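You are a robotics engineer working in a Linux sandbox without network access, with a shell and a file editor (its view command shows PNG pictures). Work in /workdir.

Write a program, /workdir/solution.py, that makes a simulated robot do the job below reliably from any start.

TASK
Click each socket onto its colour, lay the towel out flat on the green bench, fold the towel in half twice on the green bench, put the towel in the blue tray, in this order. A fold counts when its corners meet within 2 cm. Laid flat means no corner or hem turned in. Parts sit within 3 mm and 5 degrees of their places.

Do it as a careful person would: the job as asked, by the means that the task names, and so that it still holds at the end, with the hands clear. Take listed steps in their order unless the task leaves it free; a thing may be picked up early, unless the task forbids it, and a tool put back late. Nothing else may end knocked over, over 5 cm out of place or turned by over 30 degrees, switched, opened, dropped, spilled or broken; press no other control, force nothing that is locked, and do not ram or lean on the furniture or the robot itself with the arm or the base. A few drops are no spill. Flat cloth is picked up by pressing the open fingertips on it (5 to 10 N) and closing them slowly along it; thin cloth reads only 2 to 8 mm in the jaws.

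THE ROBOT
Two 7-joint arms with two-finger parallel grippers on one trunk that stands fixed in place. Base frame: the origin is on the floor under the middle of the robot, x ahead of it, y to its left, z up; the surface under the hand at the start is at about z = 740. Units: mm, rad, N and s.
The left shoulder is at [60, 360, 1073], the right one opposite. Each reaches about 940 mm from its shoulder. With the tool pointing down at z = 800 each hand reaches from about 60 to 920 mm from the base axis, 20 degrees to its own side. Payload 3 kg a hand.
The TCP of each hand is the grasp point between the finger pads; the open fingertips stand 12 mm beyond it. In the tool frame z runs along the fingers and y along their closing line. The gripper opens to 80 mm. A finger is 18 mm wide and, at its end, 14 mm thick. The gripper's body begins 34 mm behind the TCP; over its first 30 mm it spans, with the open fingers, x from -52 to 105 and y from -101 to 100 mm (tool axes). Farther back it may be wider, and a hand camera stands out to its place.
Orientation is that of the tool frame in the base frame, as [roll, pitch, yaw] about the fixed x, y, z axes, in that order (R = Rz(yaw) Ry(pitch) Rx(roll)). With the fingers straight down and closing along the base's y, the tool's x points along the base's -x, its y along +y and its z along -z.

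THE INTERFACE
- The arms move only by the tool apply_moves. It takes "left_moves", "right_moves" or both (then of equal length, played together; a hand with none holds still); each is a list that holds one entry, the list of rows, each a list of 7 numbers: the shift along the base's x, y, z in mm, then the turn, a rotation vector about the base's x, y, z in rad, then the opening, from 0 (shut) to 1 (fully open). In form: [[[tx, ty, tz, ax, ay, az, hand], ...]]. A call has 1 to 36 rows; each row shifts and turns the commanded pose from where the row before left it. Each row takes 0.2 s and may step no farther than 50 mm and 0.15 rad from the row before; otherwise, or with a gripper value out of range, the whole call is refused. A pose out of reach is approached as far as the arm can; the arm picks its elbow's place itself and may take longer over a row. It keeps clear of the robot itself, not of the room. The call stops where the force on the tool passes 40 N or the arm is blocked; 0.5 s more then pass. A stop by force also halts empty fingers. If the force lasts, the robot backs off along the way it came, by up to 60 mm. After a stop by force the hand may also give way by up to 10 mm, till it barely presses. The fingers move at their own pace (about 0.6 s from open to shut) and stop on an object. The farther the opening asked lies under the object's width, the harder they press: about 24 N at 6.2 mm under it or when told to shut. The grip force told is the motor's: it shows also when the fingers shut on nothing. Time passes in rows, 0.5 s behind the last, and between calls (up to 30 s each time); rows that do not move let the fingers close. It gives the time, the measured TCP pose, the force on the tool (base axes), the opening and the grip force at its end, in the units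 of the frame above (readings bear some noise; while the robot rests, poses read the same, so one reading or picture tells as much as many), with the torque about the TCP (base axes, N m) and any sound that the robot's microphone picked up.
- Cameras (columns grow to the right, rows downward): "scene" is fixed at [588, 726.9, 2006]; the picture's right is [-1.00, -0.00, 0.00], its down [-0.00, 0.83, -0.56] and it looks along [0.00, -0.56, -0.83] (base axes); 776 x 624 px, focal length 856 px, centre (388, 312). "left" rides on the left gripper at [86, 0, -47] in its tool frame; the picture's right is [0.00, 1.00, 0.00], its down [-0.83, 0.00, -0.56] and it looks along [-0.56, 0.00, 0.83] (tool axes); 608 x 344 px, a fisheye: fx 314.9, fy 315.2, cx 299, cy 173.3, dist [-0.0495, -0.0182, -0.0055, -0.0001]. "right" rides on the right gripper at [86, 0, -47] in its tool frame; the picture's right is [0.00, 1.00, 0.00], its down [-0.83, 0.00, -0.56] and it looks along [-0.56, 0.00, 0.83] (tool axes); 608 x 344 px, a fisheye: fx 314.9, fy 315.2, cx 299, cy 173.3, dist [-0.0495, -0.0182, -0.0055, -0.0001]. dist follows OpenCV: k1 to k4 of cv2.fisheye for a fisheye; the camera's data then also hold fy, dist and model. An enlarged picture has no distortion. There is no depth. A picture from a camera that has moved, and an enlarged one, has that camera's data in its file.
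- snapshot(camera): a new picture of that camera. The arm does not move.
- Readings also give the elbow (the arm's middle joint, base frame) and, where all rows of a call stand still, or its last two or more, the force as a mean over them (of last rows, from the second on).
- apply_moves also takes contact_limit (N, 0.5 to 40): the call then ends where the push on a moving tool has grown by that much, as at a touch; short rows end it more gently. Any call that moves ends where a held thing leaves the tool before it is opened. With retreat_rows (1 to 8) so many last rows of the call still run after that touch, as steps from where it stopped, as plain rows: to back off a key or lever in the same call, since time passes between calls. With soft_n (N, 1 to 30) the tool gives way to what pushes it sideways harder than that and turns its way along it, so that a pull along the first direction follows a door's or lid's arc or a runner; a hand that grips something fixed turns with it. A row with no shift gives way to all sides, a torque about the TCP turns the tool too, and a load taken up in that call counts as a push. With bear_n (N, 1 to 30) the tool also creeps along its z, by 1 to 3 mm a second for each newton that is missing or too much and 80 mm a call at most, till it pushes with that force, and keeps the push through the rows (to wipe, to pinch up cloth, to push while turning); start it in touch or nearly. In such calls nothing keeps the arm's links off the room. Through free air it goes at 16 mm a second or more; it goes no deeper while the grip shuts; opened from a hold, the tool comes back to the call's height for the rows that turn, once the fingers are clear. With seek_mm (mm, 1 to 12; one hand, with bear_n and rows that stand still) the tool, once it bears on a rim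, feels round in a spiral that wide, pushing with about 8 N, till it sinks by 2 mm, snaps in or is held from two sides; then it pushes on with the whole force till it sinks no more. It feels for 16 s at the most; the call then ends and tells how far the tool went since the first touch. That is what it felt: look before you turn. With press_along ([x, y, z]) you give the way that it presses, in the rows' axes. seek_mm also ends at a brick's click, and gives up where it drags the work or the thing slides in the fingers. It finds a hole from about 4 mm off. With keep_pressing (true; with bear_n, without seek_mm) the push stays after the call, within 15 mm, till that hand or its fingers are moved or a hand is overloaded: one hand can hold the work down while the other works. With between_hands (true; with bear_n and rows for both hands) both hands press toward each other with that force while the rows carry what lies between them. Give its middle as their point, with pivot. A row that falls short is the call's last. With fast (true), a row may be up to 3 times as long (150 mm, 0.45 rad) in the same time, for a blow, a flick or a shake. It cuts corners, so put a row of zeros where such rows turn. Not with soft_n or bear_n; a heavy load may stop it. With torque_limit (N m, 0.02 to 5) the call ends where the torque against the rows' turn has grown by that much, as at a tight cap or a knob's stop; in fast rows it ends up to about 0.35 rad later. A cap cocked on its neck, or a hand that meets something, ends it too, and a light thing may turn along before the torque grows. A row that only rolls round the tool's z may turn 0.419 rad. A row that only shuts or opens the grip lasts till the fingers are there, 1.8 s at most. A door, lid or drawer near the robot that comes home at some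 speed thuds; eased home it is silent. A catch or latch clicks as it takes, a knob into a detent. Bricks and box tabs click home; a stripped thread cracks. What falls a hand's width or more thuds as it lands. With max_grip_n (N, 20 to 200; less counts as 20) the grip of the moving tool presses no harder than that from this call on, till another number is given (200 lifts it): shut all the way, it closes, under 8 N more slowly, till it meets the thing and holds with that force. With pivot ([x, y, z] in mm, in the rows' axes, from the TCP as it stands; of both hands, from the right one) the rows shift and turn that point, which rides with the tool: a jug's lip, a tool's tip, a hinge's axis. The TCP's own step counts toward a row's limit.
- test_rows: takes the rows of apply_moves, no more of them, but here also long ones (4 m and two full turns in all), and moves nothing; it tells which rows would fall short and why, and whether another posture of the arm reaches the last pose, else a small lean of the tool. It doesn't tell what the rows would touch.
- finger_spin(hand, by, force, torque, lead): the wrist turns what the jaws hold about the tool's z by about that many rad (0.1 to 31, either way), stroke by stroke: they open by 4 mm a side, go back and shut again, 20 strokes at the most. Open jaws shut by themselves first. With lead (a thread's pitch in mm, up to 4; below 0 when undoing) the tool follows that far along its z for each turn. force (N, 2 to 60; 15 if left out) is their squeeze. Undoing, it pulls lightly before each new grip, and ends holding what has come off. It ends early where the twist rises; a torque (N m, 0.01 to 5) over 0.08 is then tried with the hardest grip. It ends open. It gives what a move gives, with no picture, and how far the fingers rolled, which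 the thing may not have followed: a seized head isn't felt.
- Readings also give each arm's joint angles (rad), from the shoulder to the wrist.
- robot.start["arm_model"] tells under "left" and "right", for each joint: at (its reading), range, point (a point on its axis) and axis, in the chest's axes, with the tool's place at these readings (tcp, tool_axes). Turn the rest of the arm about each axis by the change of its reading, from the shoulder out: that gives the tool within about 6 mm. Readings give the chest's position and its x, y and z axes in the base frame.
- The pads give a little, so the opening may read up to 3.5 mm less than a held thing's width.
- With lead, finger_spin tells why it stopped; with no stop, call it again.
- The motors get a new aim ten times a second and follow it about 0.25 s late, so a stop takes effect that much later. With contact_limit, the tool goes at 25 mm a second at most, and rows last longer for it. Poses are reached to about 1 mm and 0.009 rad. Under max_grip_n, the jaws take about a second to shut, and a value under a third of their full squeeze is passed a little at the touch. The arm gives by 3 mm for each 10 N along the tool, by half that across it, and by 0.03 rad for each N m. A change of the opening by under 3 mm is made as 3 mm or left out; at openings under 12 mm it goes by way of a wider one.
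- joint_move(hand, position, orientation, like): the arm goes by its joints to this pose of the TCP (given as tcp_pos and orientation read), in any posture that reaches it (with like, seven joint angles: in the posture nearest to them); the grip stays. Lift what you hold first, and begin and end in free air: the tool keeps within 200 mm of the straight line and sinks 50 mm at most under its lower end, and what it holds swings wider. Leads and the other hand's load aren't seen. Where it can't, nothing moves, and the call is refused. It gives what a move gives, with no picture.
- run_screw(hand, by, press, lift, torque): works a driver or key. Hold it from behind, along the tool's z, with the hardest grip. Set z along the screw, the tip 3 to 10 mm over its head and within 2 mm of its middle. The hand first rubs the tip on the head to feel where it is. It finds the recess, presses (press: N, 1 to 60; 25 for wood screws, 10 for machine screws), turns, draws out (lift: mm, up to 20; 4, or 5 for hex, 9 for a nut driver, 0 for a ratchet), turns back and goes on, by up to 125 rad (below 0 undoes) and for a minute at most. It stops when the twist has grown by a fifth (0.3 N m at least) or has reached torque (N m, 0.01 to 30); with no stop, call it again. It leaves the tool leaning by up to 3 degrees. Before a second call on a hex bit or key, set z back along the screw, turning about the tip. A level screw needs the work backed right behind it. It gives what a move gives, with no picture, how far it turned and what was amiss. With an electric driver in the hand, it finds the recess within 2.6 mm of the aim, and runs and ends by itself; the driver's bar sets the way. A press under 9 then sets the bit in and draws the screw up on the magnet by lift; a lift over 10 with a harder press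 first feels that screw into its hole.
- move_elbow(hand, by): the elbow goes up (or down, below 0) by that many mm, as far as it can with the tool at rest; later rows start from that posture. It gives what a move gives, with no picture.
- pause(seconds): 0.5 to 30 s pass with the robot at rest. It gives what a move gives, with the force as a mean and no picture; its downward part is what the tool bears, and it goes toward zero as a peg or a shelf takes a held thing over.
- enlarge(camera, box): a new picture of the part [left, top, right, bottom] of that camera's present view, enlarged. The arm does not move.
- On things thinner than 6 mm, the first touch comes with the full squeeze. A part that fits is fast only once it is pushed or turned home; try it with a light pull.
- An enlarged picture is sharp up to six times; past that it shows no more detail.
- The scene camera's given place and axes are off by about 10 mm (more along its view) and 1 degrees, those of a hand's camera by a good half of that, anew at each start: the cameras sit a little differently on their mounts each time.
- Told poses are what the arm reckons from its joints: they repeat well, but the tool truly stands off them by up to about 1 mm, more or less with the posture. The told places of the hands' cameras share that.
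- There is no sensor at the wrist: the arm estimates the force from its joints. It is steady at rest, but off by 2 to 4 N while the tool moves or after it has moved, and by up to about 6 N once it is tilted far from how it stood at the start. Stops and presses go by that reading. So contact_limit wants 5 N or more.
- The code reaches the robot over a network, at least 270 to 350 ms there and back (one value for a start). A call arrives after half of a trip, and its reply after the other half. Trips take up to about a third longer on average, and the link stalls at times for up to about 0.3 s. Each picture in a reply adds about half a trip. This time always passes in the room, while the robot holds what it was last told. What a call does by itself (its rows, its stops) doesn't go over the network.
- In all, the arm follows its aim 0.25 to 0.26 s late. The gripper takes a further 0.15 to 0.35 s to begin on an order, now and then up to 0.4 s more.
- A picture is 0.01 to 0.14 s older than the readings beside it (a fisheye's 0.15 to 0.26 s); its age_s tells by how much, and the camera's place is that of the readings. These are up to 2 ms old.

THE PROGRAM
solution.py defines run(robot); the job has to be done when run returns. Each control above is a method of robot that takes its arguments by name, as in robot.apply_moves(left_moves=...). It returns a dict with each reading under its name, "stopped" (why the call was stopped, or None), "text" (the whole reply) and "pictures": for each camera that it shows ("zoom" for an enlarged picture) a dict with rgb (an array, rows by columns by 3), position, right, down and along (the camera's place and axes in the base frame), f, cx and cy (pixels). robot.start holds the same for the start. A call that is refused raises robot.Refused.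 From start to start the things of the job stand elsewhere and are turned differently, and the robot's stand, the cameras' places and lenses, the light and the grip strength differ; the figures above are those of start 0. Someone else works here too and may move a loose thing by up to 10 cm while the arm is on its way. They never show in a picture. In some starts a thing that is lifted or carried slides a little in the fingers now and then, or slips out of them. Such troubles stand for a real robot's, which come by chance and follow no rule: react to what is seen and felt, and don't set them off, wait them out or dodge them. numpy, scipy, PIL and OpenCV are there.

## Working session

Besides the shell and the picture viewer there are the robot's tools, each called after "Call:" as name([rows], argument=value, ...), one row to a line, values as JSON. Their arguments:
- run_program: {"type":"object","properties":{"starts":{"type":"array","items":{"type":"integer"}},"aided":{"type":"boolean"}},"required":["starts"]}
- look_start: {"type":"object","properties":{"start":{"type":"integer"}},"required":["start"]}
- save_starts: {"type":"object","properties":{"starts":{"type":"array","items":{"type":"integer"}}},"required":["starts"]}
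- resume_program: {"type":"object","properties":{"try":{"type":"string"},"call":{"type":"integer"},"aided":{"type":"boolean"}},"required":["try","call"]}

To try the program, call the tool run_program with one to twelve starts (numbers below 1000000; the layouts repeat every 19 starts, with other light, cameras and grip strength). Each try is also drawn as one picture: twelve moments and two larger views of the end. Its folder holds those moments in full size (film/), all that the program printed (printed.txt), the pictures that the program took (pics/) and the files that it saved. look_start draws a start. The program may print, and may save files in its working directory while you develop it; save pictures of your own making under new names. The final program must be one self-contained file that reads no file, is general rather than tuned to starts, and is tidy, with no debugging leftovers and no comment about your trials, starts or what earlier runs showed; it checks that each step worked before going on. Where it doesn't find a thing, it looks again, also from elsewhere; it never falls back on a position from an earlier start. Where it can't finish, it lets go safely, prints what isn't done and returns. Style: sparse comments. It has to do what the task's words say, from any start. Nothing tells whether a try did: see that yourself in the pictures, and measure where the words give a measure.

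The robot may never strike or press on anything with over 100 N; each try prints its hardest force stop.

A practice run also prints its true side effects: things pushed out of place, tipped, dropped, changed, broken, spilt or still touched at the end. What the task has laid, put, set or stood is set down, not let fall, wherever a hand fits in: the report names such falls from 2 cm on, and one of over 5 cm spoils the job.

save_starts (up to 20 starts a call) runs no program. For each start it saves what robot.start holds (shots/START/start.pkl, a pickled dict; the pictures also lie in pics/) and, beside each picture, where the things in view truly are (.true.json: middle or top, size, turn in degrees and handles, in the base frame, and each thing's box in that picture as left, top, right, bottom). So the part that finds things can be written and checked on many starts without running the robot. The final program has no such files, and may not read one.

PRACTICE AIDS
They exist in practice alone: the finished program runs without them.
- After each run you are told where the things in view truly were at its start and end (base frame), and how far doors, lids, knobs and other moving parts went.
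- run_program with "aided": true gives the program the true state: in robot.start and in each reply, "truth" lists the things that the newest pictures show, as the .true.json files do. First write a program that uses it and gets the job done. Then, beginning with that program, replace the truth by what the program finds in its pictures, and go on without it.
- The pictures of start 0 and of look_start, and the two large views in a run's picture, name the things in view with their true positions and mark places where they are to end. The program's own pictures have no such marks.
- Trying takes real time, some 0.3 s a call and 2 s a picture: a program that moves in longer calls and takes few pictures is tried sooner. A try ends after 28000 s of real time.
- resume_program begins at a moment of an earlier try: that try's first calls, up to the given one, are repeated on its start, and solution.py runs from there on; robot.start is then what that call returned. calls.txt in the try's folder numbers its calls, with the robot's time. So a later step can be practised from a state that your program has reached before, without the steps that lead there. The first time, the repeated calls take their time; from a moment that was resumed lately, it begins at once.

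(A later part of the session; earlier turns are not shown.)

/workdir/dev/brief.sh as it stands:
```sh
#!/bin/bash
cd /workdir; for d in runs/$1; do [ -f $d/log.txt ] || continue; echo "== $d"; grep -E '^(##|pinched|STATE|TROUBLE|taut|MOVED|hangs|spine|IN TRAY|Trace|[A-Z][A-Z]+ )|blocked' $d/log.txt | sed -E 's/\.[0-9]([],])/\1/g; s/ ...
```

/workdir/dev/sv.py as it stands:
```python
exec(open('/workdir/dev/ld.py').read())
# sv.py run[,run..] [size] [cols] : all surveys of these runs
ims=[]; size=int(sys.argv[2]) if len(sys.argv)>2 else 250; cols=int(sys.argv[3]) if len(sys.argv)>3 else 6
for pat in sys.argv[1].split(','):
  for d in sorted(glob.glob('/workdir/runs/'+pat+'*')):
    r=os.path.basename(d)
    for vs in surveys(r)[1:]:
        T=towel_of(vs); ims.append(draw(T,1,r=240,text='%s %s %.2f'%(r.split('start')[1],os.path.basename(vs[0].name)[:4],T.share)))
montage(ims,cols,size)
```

View /workdir/dev/v.png

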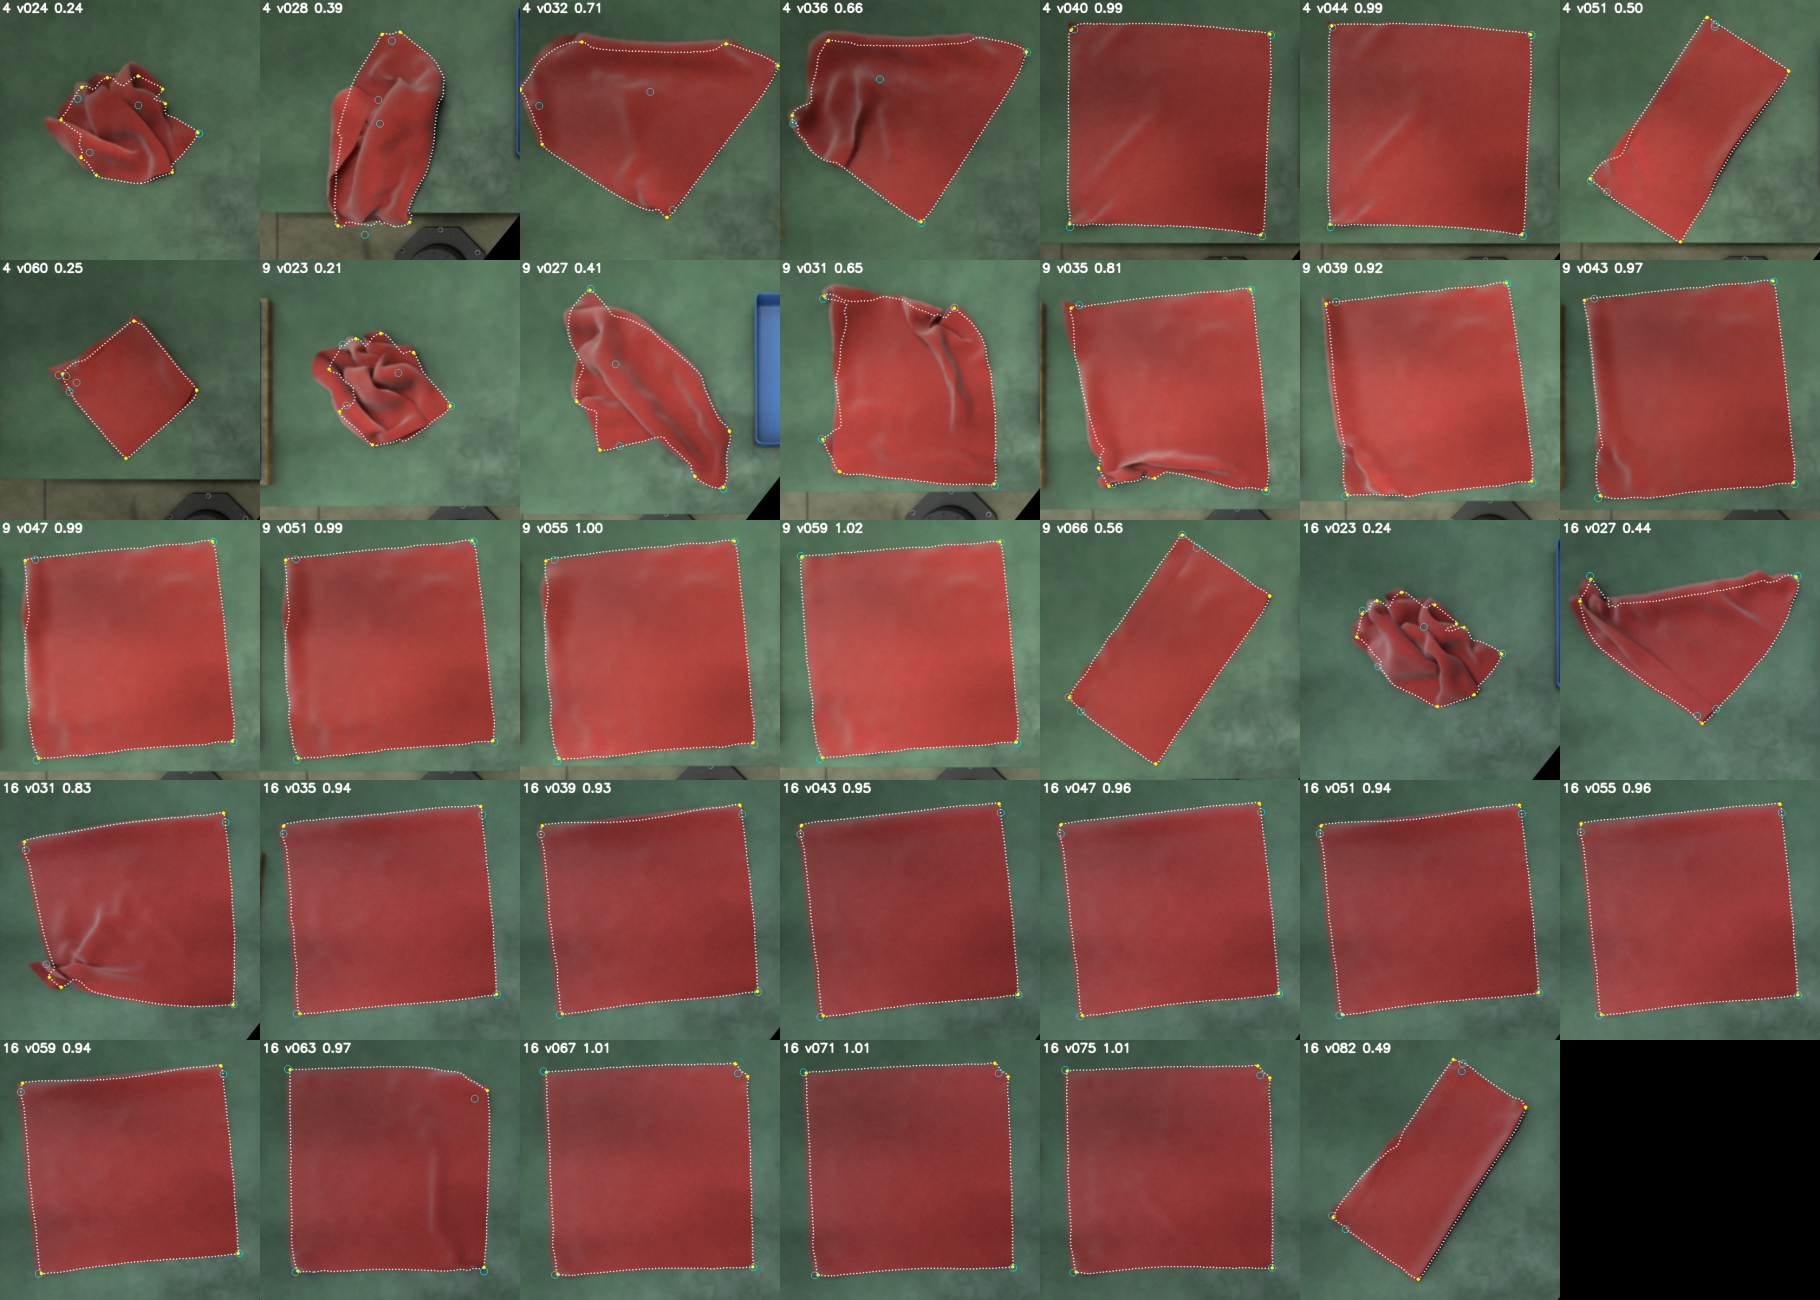

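```bash
cd /workdir && dev/brief.sh '037_start13' 130; dev/brief.sh '037_start7' 130;  dev/brief.sh '037_start2' 130; python3 dev/sv.py 037_start13,037_start7,037_start2 230 8
```

```text
== runs/037_start13
STATE 0.24 open 0.26 z [1,4,1,1] d [121,152,185,127,126,247] [212,198,214,182] [62,33,9,6] [66,9,13,49]
## spread 1 (([681,78] 0.34 1:50) ([540,-129] 0.87 3:2))
pinched (2.70 2.70)
taut 399.10 (2.60 2.70)
STATE 0.62 open 0.62 z [1,19,1,1] d [323,365,375,278,111,499] [369,373,363,371] [15,4,11,228] [4,3,161,161]
## spread -1 (([466,-32] 0.90 2:4) ([782,-202] 0.09 3:95))
pinched (2.60 2.60)
taut 295.11 (2.60 2.50)
STATE 0.85 open 0.83 z [1,1,1,42] d [340,261,315,299,475,379] [359,346,378,308] [2,0,24,30] [28,15,22,26]
FAULTS [0,0,12,18] [76,7,50,17] [35,26,-37,-24]
## drag 2 151.73 (left right) [140,-1]
## drag 0 113.21 (left right) [-119,13]
STATE 0.98 open 0.95 z [1,1,1,0] d [344,283,368,370,524,433] [373,382,371,359] [2,6,9,57] [7,2,40,43]
## spread -1 (([389,166] 0.93 2:2) ([344,-195] 0.38 3:6))
pinched (2.40 2.70)
taut 279.20 (2.40 2.70)
STATE 0.92 open 0.91 z [1,21,1,1] d [361,361,358,296,482,490] [379,316,371,369] [13,4,17,17] [8,1,19,3]
FAULTS [1,0,5,5] [20,0,30,0] [22,1,-22,-2]
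## drag 2 121.08 (left right) [119,-9]
## drag 0 110.74 (left right) [-119,-7]
STATE 0.99 open 0.98 z [1,13,-1,-33] d [370,372,366,345,523,503] [373,350,376,379] [3,6,4,8] [3,1.01,2.58,1.29]
FAULTS [0,0,0,0] [27,0,0,0] [42,23,-40,-22]
## drag 2 117.87 (left right) [119,-11]
## drag 0 89.57 (left right) [-90,1]
STATE 0.94 open 0.93 z [1,13,-3,-63] d [371,371,368,314,524,479] [377,311,376,378] [2,1,3,9] [2.06,1.58,1.99,1.47]
FAULTS [0,0,0,0] [55,0,18,0] [51,20,-48,-19]
## drag 2 145.16 (right) [147,-26]
## drag 0 112.25 (left right) [-120,0]
STATE 0.74 open 0.73 z [1,13,-74,-137] d [372,303,366,273,487,443] [373,240,375,305] [1,4,4,11] [2.77,0.82,2.53,1.53]
## spread -1 (([351,145] 0.64 2:6) ([351,-236] 0.90 3:26))
pinched (0.00 0.00)
pinched (1.90 0.00)
TROUBLE the fingers missed the towel
STATE 0.01 open 0.36 z [-739,-739,-739,-739] d [301,188,335,147,468,199]
STATE 0.01 open 0.36 z [-739,-739,-739,-739] d [301,188,335,147,468,199]
STATE 0.00 open 0.36 z [-739,-739,-739,-739] d [301,188,335,147,468,199]
TROUBLE the towel was not found
== runs/037_start7
STATE 0.20 open 0.21 z [1,2,1,3] d [118,83,211,121,109,239] [210,143,226,131] [19,28,3,31] [11,2,9,8]
## spread 1 (([633,-5] 0.41 1:3) ([451,-159] 0.94 3:1))
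pinched (3.80 2.80)
taut 397.90 (3.10 2.80)
STATE 0.66 open 0.66 z [1,2,1,1] d [108,286,376,324,190,396] [348,377,350,363] [62,4,12,179] [42,1,130,129]
## spread -1 (([442,-181] 0.92 2:2) ([765,-340] 0.06 3:81))
pinched (3.10 3.10)
taut 324.31 (2.40 3.10)
STATE 0.94 open 0.93 z [1,1,11,-14] d [329,303,355,327,471,457] [375,346,370,360] [13,15,0,28] [4,3,8,3]
FAULTS [1,3,0,16] [20,0,10,0] [24,17,-24,-17]
## drag 2 112.32 (right) [117,-22]
## drag 0 106.06 (left right) [-108,16]
STATE 1.00 open 0.98 z [1,1,1,-1] d [338,339,357,374,524,469] [364,374,375,375] [2,3,6,28] [3.87,1.71,2.92,1.91]
FAULTS [0,0,0,16] [0,11,0,0] [14,26,-14,-25]
## drag 3 97.54 (left) [6,69]
## drag 1 55.31 (right) [-6,-59]
STATE 1.00 open 0.99 z [1,1,1,-1] d [340,335,362,371,524,469] [375,370,378,369] [4,7,5,28] [4,2,1,1]
FAULTS [0,0,0,16] [10,0,0,0] [16,15,-16,-15]
## drag 2 88.57 (right) [89,-8]
## drag 0 84.05 (left right) [-89,8]
STATE 1.01 open 0.99 z [1,1,1,-5] d [339,340,358,374,525,470] [367,376,375,378] [2,6,6,28] [3,1.07,2,1.67]
FAULTS [0,0,0,16] [10,0,0,0] [19,17,-19,-17]
## drag 3 87.27 (left) [5,69]
## drag 1 63.66 (right) [-6,-69]
STATE 1.01 open 0.99 z [1,1,1,-4] d [340,335,363,371,524,470] [375,370,377,371] [3,8,5,29] [4,2,2,1]
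FAULTS [0,0,0,17] [10,0,0,0] [22,17,-22,-16]
## drag 2 94.13 (right) [99,-6]
## drag 0 87.79 (left right) [-89,5]
STATE 1.01 open 0.99 z [1,1,1,1] d [339,342,358,374,526,471] [366,376,376,376] [1,4,6,29] [4,0,2,1]
FAULTS [0,0,0,17] [0,10,0,0] [15,18,-15,-18]
## drag 3 88.26 (left) [3,69]
## drag 1 62.77 (right) [-5,-69]
STATE 1.01 open 0.99 z [1,1,1,1] d [341,337,363,372,525,472] [375,369,378,371] [3,6,4,29] [4,2,2,1]
FAULTS [0,0,0,17] [0,10,0,0] [16,17,-16,-17]
## drag 2 88.22 (right) [89,-5]
## drag 0 84.00 (left right) [-89,4]
STATE 1.01 open 0.99 z [1,1,1,1] d [339,341,359,375,526,472] [368,378,375,377] [1,3,6,29] [4,0,2,1]
## spread -1 (([368,16] 0.62 2:2) ([345,-343] 0.94 3:0))
pinched (3.10 2.80)
taut 277.20 (2.40 2.80)
STATE 0.98 open 0.96 z [1,1,1,1] d [330,331,359,338,492,467] [376,366,360,376] [35,4,6,10] [4,2,2,11]
FAULTS [23,0,0,0] [0,0,0,2.17] [-2,7,2,-7]
## sweep left [746,32] 35.14
STATE 0.99 open 0.97 z [1,1,1,1] d [332,335,369,338,494,477] [377,373,361,373] [30,2,5,8] [2,2,2,10]
FAULTS [18,0,0,0] [0,0,0,1.15] [1,4,-1,-4]
## drag 3 76.69 (right) [80,-1]
## drag 1 87.23 (left right) [-90,-1]
STATE 1.01 open 1.00 z [1,1,1,1] d [339,338,367,375,523,478] [378,366,377,375] [27,1,3,3] [3,2.65,1,2.17]
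FAULTS [15,0,0,0] [0,0,0,0] [-1,13,2,-13]
## drag 0 72.92 (left) [-2,59]
## drag 2 69.01 (right) [1,-70]
STATE 1.01 open 0.99 z [1,1,1,1] d [352,337,371,373,523,488] [371,376,370,378] [27,1,6,3] [1.89,3.25,2.02,1.54]
FAULTS [7,0,0,0] [0,0,0,0] [-14,14,14,-14]
## sweep left [733,24] 27.21
TROUBLE the towel would not lie flat
== runs/037_start2
STATE 0.41 open 0.42 z [1,1,1,1] d [169,104,328,231,141,395] [266,257,237,291] [26,22,13,74] [11,8,60,39]
## spread -1 (([386,-108] 0.32 2:1) ([469,-423] 0.95 3:2))
pinched (1.40 2.80)
TROUBLE the towel slipped out of the fingers
STATE 0.38 open 0.39 z [1,2,3,19] d [239,212,276,225,57,454] [500,36,460,243] [122,0,26,54] [67,2,36,60]
## spread -1 (([519,-136] 0.09 2:49) ([364,-434] 0.41 3:14))
pinched (2.50 1.90)
taut 330.01 (2.50 1.90)
STATE 0.70 open 0.70 z [1,1,1,1] d [308,80,336,324,292,411] [220,366,360,392] [70,3,15,11] [44,11,2,38]
## spread 1 (([355,-43] 0.12 2:90) ([656,-290] 0.60 0:17))
pinched (2.40 10.70)
taut 355.80 (2.30 3.20)
STATE 0.80 open 0.79 z [1,1,11,4] d [341,160,355,352,496,302] [384,387,387,223] [22,4,33,2] [3,2,22,17]
## spread -1 (([539,13] 0.69 2:4) ([411,-320] 0.55 3:2))
pinched (2.40 1.90)
taut 264.40 (2.30 1.90)
TROUBLE a hand did not get through with the towel
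STATE 0.26 open 0.28 z [1,1,18,12] d [273,46,331,21,315,290] [138,342,87,360] [41,5,24,20] [14,28,13,29]
## spread 1 (([636,-72] 0.37 2:15) ([723,-414] 0.49 3:72))
pinched (3.90 2.40)
taut 298.00 (3.70 2.30)
STATE 0.83 open 0.82 z [1,1,9,3] d [373,277,355,223,470,409] [319,375,300,364] [0,8,5,5] [3,5,1,5]
FAULTS [0,0,0,0] [0,54,0,67] [-9,-37,10,38]
## drag 1 170.11 (left) [-180,-0]
## drag 3 152.14 (left right) [139,-7]
STATE 0.85 open 0.83 z [1,1,12,3] d [372,306,363,222,487,411] [335,374,290,369] [2,6,4,0] [2,3,1,7]
FAULTS [0,0,0,0] [0,51,0,51] [-15,-3,15,5]
## drag 1 133.17 (left) [-140,-1]
## drag 3 147.03 (left right) [149,-16]
STATE 0.85 open 0.83 z [1,1,13,3] d [372,317,362,223,490,412] [377,287,370,337] [8,4,0,1] [4,1,10,2]
FAULTS [0,0,0,0] [51,7,52,0] [-14,32,18,-32]
## drag 3 100.16 (right) [1,100]
## drag 1 73.75 (right) [1,-80]
STATE 0.85 open 0.84 z [1,1,11,3] d [372,310,367,223,489,414] [377,285,378,332] [6,3,1,2] [3,1,8,2]
FAULTS [0,0,0,0] [55,0,55,0] [-16,14,17,-14]
## drag 0 149.16 (left) [-150,-0]
## drag 2 145.18 (left right) [148,-17]
STATE 0.85 open 0.84 z [1,1,12,2] d [371,314,363,226,490,414] [375,290,373,339] [7,5,0,2] [4,1,7,1]
FAULTS [0,0,0,0] [49,2,49,0] [-15,27,18,-27]
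## drag 0 142.11 (left) [-150,1]
## drag 2 146.03 (right) [148,-21]
STATE 0.86 open 0.85 z [1,1,11,2] d [368,311,365,225,488,413] [371,293,376,338] [6,4,1,4] [3,1,4,1]
FAULTS [0,0,0,0] [48,17,48,0] [-14,42,19,-42]
## drag 3 110.58 (right) [0,110]
## drag 1 73.32 (right) [-1,-80]
STATE 0.86 open 0.85 z [1,1,10,2] d [372,310,369,225,490,416] [335,378,290,379] [3,6,3,2] [2,3,1,5]
FAULTS [0,0,0,0] [0,51,0,51] [-13,-12,13,14]
## drag 1 142.05 (left) [-150,-0]
## drag 3 148.16 (left right) [149,-17]
STATE 0.86 open 0.85 z [1,1,14,3] d [372,315,362,234,489,420] [378,294,373,342] [8,4,0,4] [3,1,6,2]
## spread -1 (([396,-84] 0.91 1:2) ([395,-454] 0.74 0:1))
pinched (2.80 2.00)
taut 279.41 (2.80 1.90)
STATE 1.02 open 1.00 z [1,1,1,1] d [365,369,371,375,526,520] [373,373,376,377] [4,4,4,4] [0.85,1.77,1.32,2.04]
FAULTS [0,0,0,0] [0,0,0,0] [9,4,-8,-4]
## fold 1
pinched (2.50 2.00)
hangs (2.50 1.90) v082_fold open 0.10 z [21,5,41,26] d [370,48,369,38,402,339]
STATE 0.52 open 0.52 z [1,4,1,4] d [369,47,371,34,401,337] [190,384,181,407] [33,2,22,10] [1,9,0,5]
TROUBLE the first fold is not neatTraceback (most recent call last):
  File "/workdir/dev/sv.py", line 8, in <module>
    T=towel_of(vs); ims.append(draw(T,1,r=240,text='%s %s %.2f'%(r.split('start')[1],os.path.basename(vs[0].name)[:4],T.share)))
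                               ~~~~^^^^^^^^^^^^^^^^^^^^^^^^^^^^^^^^^^^^^^^^^^^^^^^^^^^^^^^^^^^^^^^^^^^^^^^^^^^^^^^^^^^^^^^^^^^^
  File "<string>", line 44, in draw
  File "/workdir/src/70_cloth.py", line 112, in tips
    lift = max(self.lift.take(k + side * np.arange(6, 41), mode="wrap").mean() for side in (-1, 1))
  File "/workdir/src/70_cloth.py", line 112, in <genexpr>
    lift = max(self.lift.take(k + side * np.arange(6, 41), mode="wrap").mean() for side in (-1, 1))
               ^^^^^^^^^
AttributeError: 'Towel' object has no attribute 'lift'
```

View /workdir/dev/v.png

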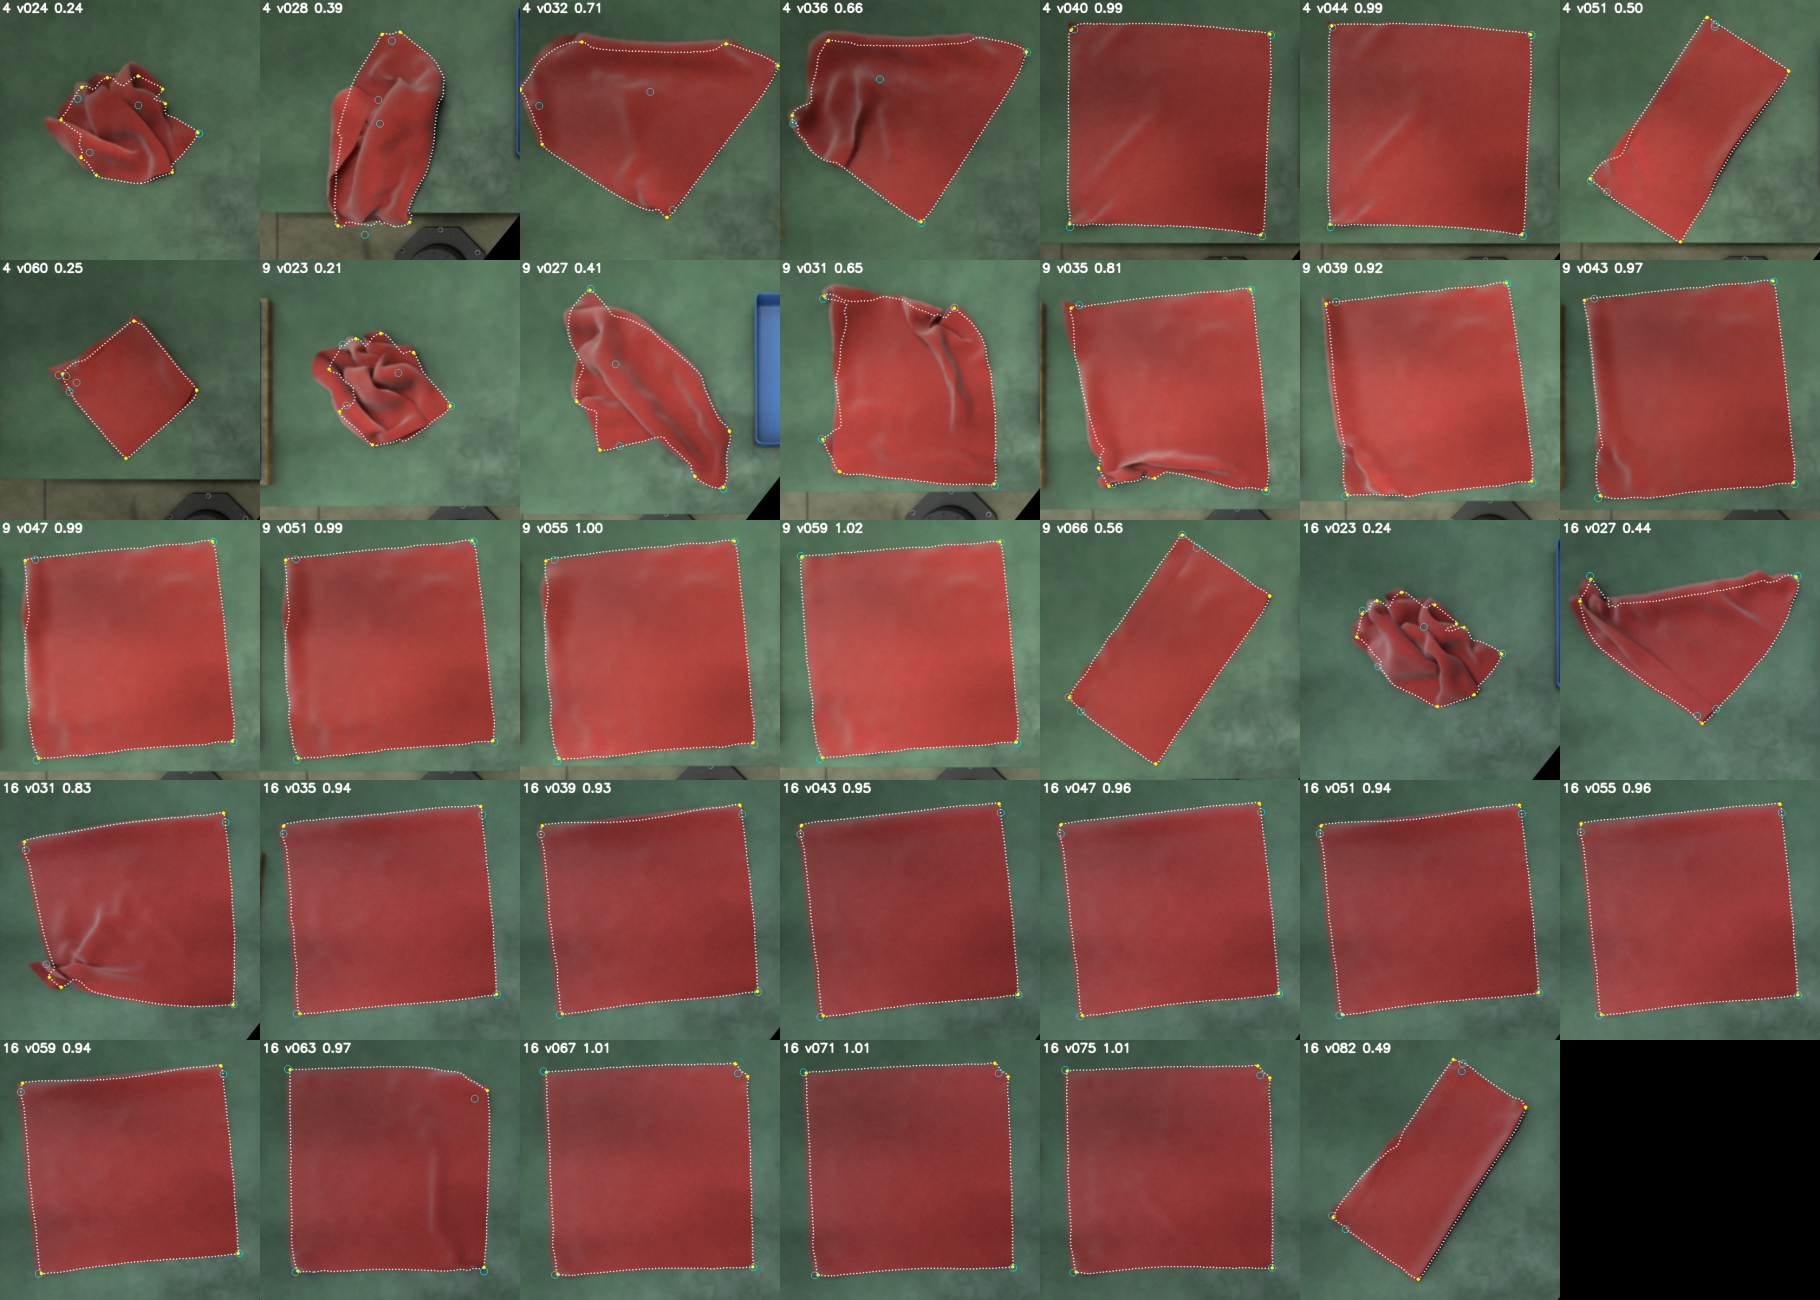

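```bash
cd /workdir && sed -i 's/T=towel_of(vs); ims.append/T=towel_of(vs)\n        if T.share>0.05: ims.append/' dev/sv.py && python3 dev/sv.py 037_start13,037_start7,037_start2 200 8
```

```text
(no output)
```

View /workdir/dev/v.png

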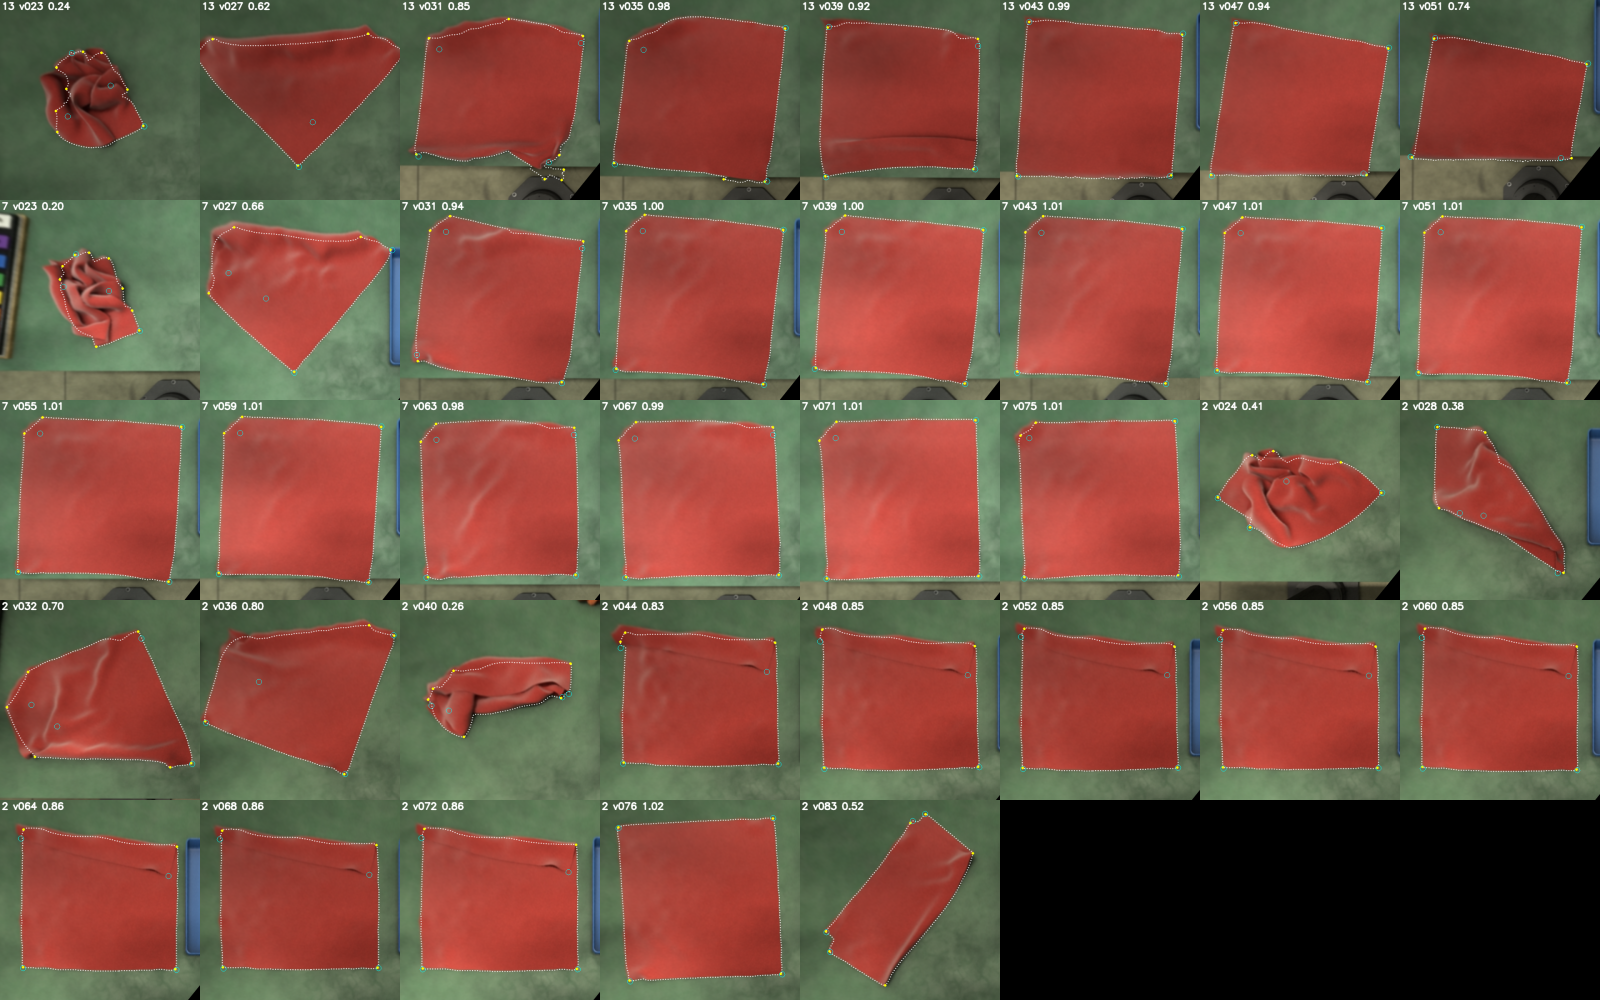

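```bash
cd /workdir && ls -la dev/x*.py | awk '{print $6,$7,$8,$9}'; cat dev/x9.py | head -120; cat runs/032_start13/log.txt | cut -c1-220 | head -60
```

```text
Dec 24 04:34 dev/x1.py
Dec 24 08:10 dev/x10.py
Dec 24 08:42 dev/x11.py
Dec 24 09:36 dev/x12.py
Dec 24 04:41 dev/x2.py
Dec 24 04:45 dev/x3.py
Dec 24 06:02 dev/x4.py
Dec 24 05:51 dev/x5.py
Dec 24 06:30 dev/x6.py
Dec 24 07:34 dev/x7.py
Dec 24 07:19 dev/x8.py
Dec 24 08:25 dev/x9.py
Dec 24 04:04 dev/x_core.py
Dec 24 05:39 dev/xc.py
Dec 24 08:28 dev/xp.py
Dec 24 06:30 dev/xr.py
Dec 24 08:42 dev/xt.py
def run(robot):
    global JOB
    arms,job=restore(robot); JOB=job
    C=tr(arms,'start')
    C=mid_fold1(arms,C)
    T=show(job,'one')
    C,e=mid_fold2(arms,C,2*T.box().half.min()-3)
    T=show(job,'two'); arms.park('left')
    spine_tow(arms,job,T,e)
  #1 v001_tr scene
TR start open 0.99 top 748.00 [[431.0,-217.0,741.0],[801.0,-214.0,741.0],[800.0,153.0,748.0],[431.0,153.0,741.0]] [370.0,367.0,369.0,370.0]
apart 220.50
  #2 t=343 15  (l [622.7,140.0,765.6] (0 -1 0) 47.50 0) (r [624.6,-203.1,764.4] (0 0 1) 48.40 0)  
  #3 t=345 3 {'contact_limit': 9} (l [623.9,140.7,754.5] (0 0 0) 47.50 0) (r [623.5,-203.1,755.3] (0 0 2) 48.40 0)  
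  #4 t=350 10 {'bear_n': 7} (l [624.7,140.8,753.8] (-1 -1 6) 0.00 20) (r [623.9,-203.3,754.0] (-1 0 8) 2.50 33)  
pinched (0.00 2.50)
  #5 t=351 5  (l [622.8,141.6,761.3] (-1 0 0) 56.40 0)  
  #6 t=352 2 {'contact_limit': 9} (l [623.7,140.0,754.9] (0 0 1) 56.40 0)  
  #7 t=357 11 {'bear_n': 8} (l [624.8,139.8,753.7] (-1 -1 6) 2.60 31)  
pinched (2.60)
  #8 v002_mid_fold left
  #9 v003_mid_fold right
  #10 t=364 24  (l [515.8,171.0,941.8] (3 -3 -1) 2.60 30) (r [794.7,-36.4,943.4] (-3 2 1) 2.50 33)  
  #11 v004_tr scene
TR hang open 0.07 top 947.00 [[803.0,-39.0,761.0],[804.0,-35.0,768.0],[510.0,191.0,765.0],[512.0,184.0,768.0]] [4.0,371.0,7.0,367.0]
(2.60 2.50)
  #12 t=369 19  (l [404.9,11.0,768.1] (3 -2 3) 2.60 31) (r [688.7,-191.6,766.8] (-4 3 2) 2.50 33)  
  #13 v005_tr scene
TR laid open 0.44 top 774.00 [[781.0,-75.0,741.0],[780.0,-72.0,741.0],[480.0,144.0,750.0],[477.0,137.0,747.0]] [3.0,370.0,8.0,371.0]
  #14 t=372 1  (l [406.3,10.9,769.3] (-1 0 0) 29.60 0) (r [686.9,-191.8,768.0] (0 1 1) 29.50 0)  
  #15 t=374 5  (l [389.4,-9.3,817.5] (-1 1 -1) 29.60 0) (r [675.3,-212.4,817.7] (0 1 1) 29.50 0)  
  #16 v006_tr scene
TR folded open 0.51 top 757.00 [[780.0,-75.0,741.0],[780.0,-72.0,741.0],[479.0,144.0,749.0],[477.0,138.0,746.0]] [3.0,370.0,6.0,370.0]
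  #17 t=378 14  (l [719.0,111.6,1105.8] (0 1 0) 80.00 0) (r [456.8,-182.2,1106.2] (0 0 0) 80.00 0)  
  #18 v007_survey left
  #19 v008_survey right
  #20 t=383 12  (l [457.2,124.2,1106.4] (-1 1 -1) 80.00 0) (r [720.4,-168.5,1105.9] (0 1 1) 80.00 0)  
  #21 v009_survey left
  #22 v010_survey right
  #23 t=389 joint_move {'hand': 'left', 'position': [457.2, 124.2, 1106.4], 'orientation': [3.136, 0.002, 2.248], 'like': [0.5357414323691493, -0.2861074077214853, 0.0, 2.279, 0.0, 1.1487000613112786, -0.3578456285506125
straightened left [-1.73,0.42,2.36,2.28,-0.32,1.18,-0.1] [0.52,-0.28,0.02,2.28,0.0,1.14,-0.36] 2.42
  #24 t=392 joint_move {'hand': 'right', 'position': [720.3, -168.3, 1106.1], 'orientation': [3.14, 0.003, -0.787], 'like': [0.2825549524695875, 0.4318471066174895, 0.0, 1.368, 0.0, 1.3417455469723036, -2.072040090102887
straightened right [0.84,0.54,-0.75,1.37,0.37,1.38,-2.27] [0.26,0.44,0.02,1.37,-0.01,1.34,-2.06] 2.64
STATE one open 0.51 top 757.00 area 0.49 [[780.0,-75.0,741.0],[780.0,-72.0,741.0],[479.0,144.0,749.0],[477.0,138.0,746.0]]
BOX [580.6,-34.7] [186.5,378.9] 54.50
apart 72.10
  #25 t=397 14  (l [623.4,32.1,763.2] (-1 1 1) 48.00 0) (r [528.8,-101.0,764.6] (1 0 0) 48.00 0)  
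  #26 t=398 2 {'contact_limit': 9} (l [622.7,32.5,755.8] (-1 0 1) 48.00 0) (r [528.9,-100.9,754.8] (1 0 1) 48.00 0)  
  #27 t=407 10 {'bear_n': 7} (l [623.6,31.5,755.1] (-1 -1 7) 7.50 6) (r [529.8,-100.1,754.3] (-1 -2 8) 4.20 28)  
  #28 t=409 4  (l [623.6,31.5,755.1] (0 -1 7) 7.50 6) (r [529.8,-100.1,754.3] (-1 -2 8) 4.20 28)  
pinched (7.50 4.20)
  #29 v011_mid_fold left
  #30 v012_mid_fold right
  #31 t=415 21  (l [524.0,158.3,940.7] (-3 -1 -1) 6.90 4) (r [397.7,50.9,941.8] (2 2 0) 4.20 28)  
  #32 v013_tr scene
TR hang open 0.06 top 947.00 [[535.0,145.0,756.0],[537.0,142.0,761.0],[520.0,167.0,760.0],[514.0,159.0,758.0]] [4.0,30.0,10.0,25.0]
(6.90 4.20)
  #33 t=420 19  (l [653.0,7.1,767.5] (-3 -1 2) 7.00 5) (r [525.1,-98.0,768.9] (2 1 4) 4.20 29)  
  #34 v014_tr scene
TR laid open 0.25 top 775.00 [[555.0,128.0,742.0],[564.0,122.0,742.0],[551.0,136.0,751.0],[551.0,129.0,749.0]] [11.0,19.0,7.0,4.0]
  #35 t=423 1  (l [653.4,8.5,766.1] (0 0 1) 30.00 0) (r [525.3,-98.0,769.4] (0 -1 0) 30.20 0)  
  #36 t=425 5  (l [669.9,-10.7,820.4] (-1 0 0) 30.00 0) (r [540.4,-119.0,816.6] (1 1 0) 30.20 0)  
  #37 v015_tr scene
TR folded open 0.27 top 760.00 [[554.0,129.0,742.0],[563.0,123.0,742.0],[549.0,137.0,751.0],[550.0,130.0,749.0]] [11.0,20.0,7.0,4.0]
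  #38 t=428 8  (l [719.4,111.0,1105.8] (-1 1 0) 79.70 0) (r [457.3,-181.2,1106.1] (1 1 0) 79.80 0)  
  #39 v016_survey left
  #40 v017_survey right
  #41 t=432 12  (l [455.9,125.3,1106.2] (1 0 -1) 79.70 0) (r [718.5,-168.3,1106.1] (0 -1 1) 79.80 0)  
  #42 v018_survey left
```

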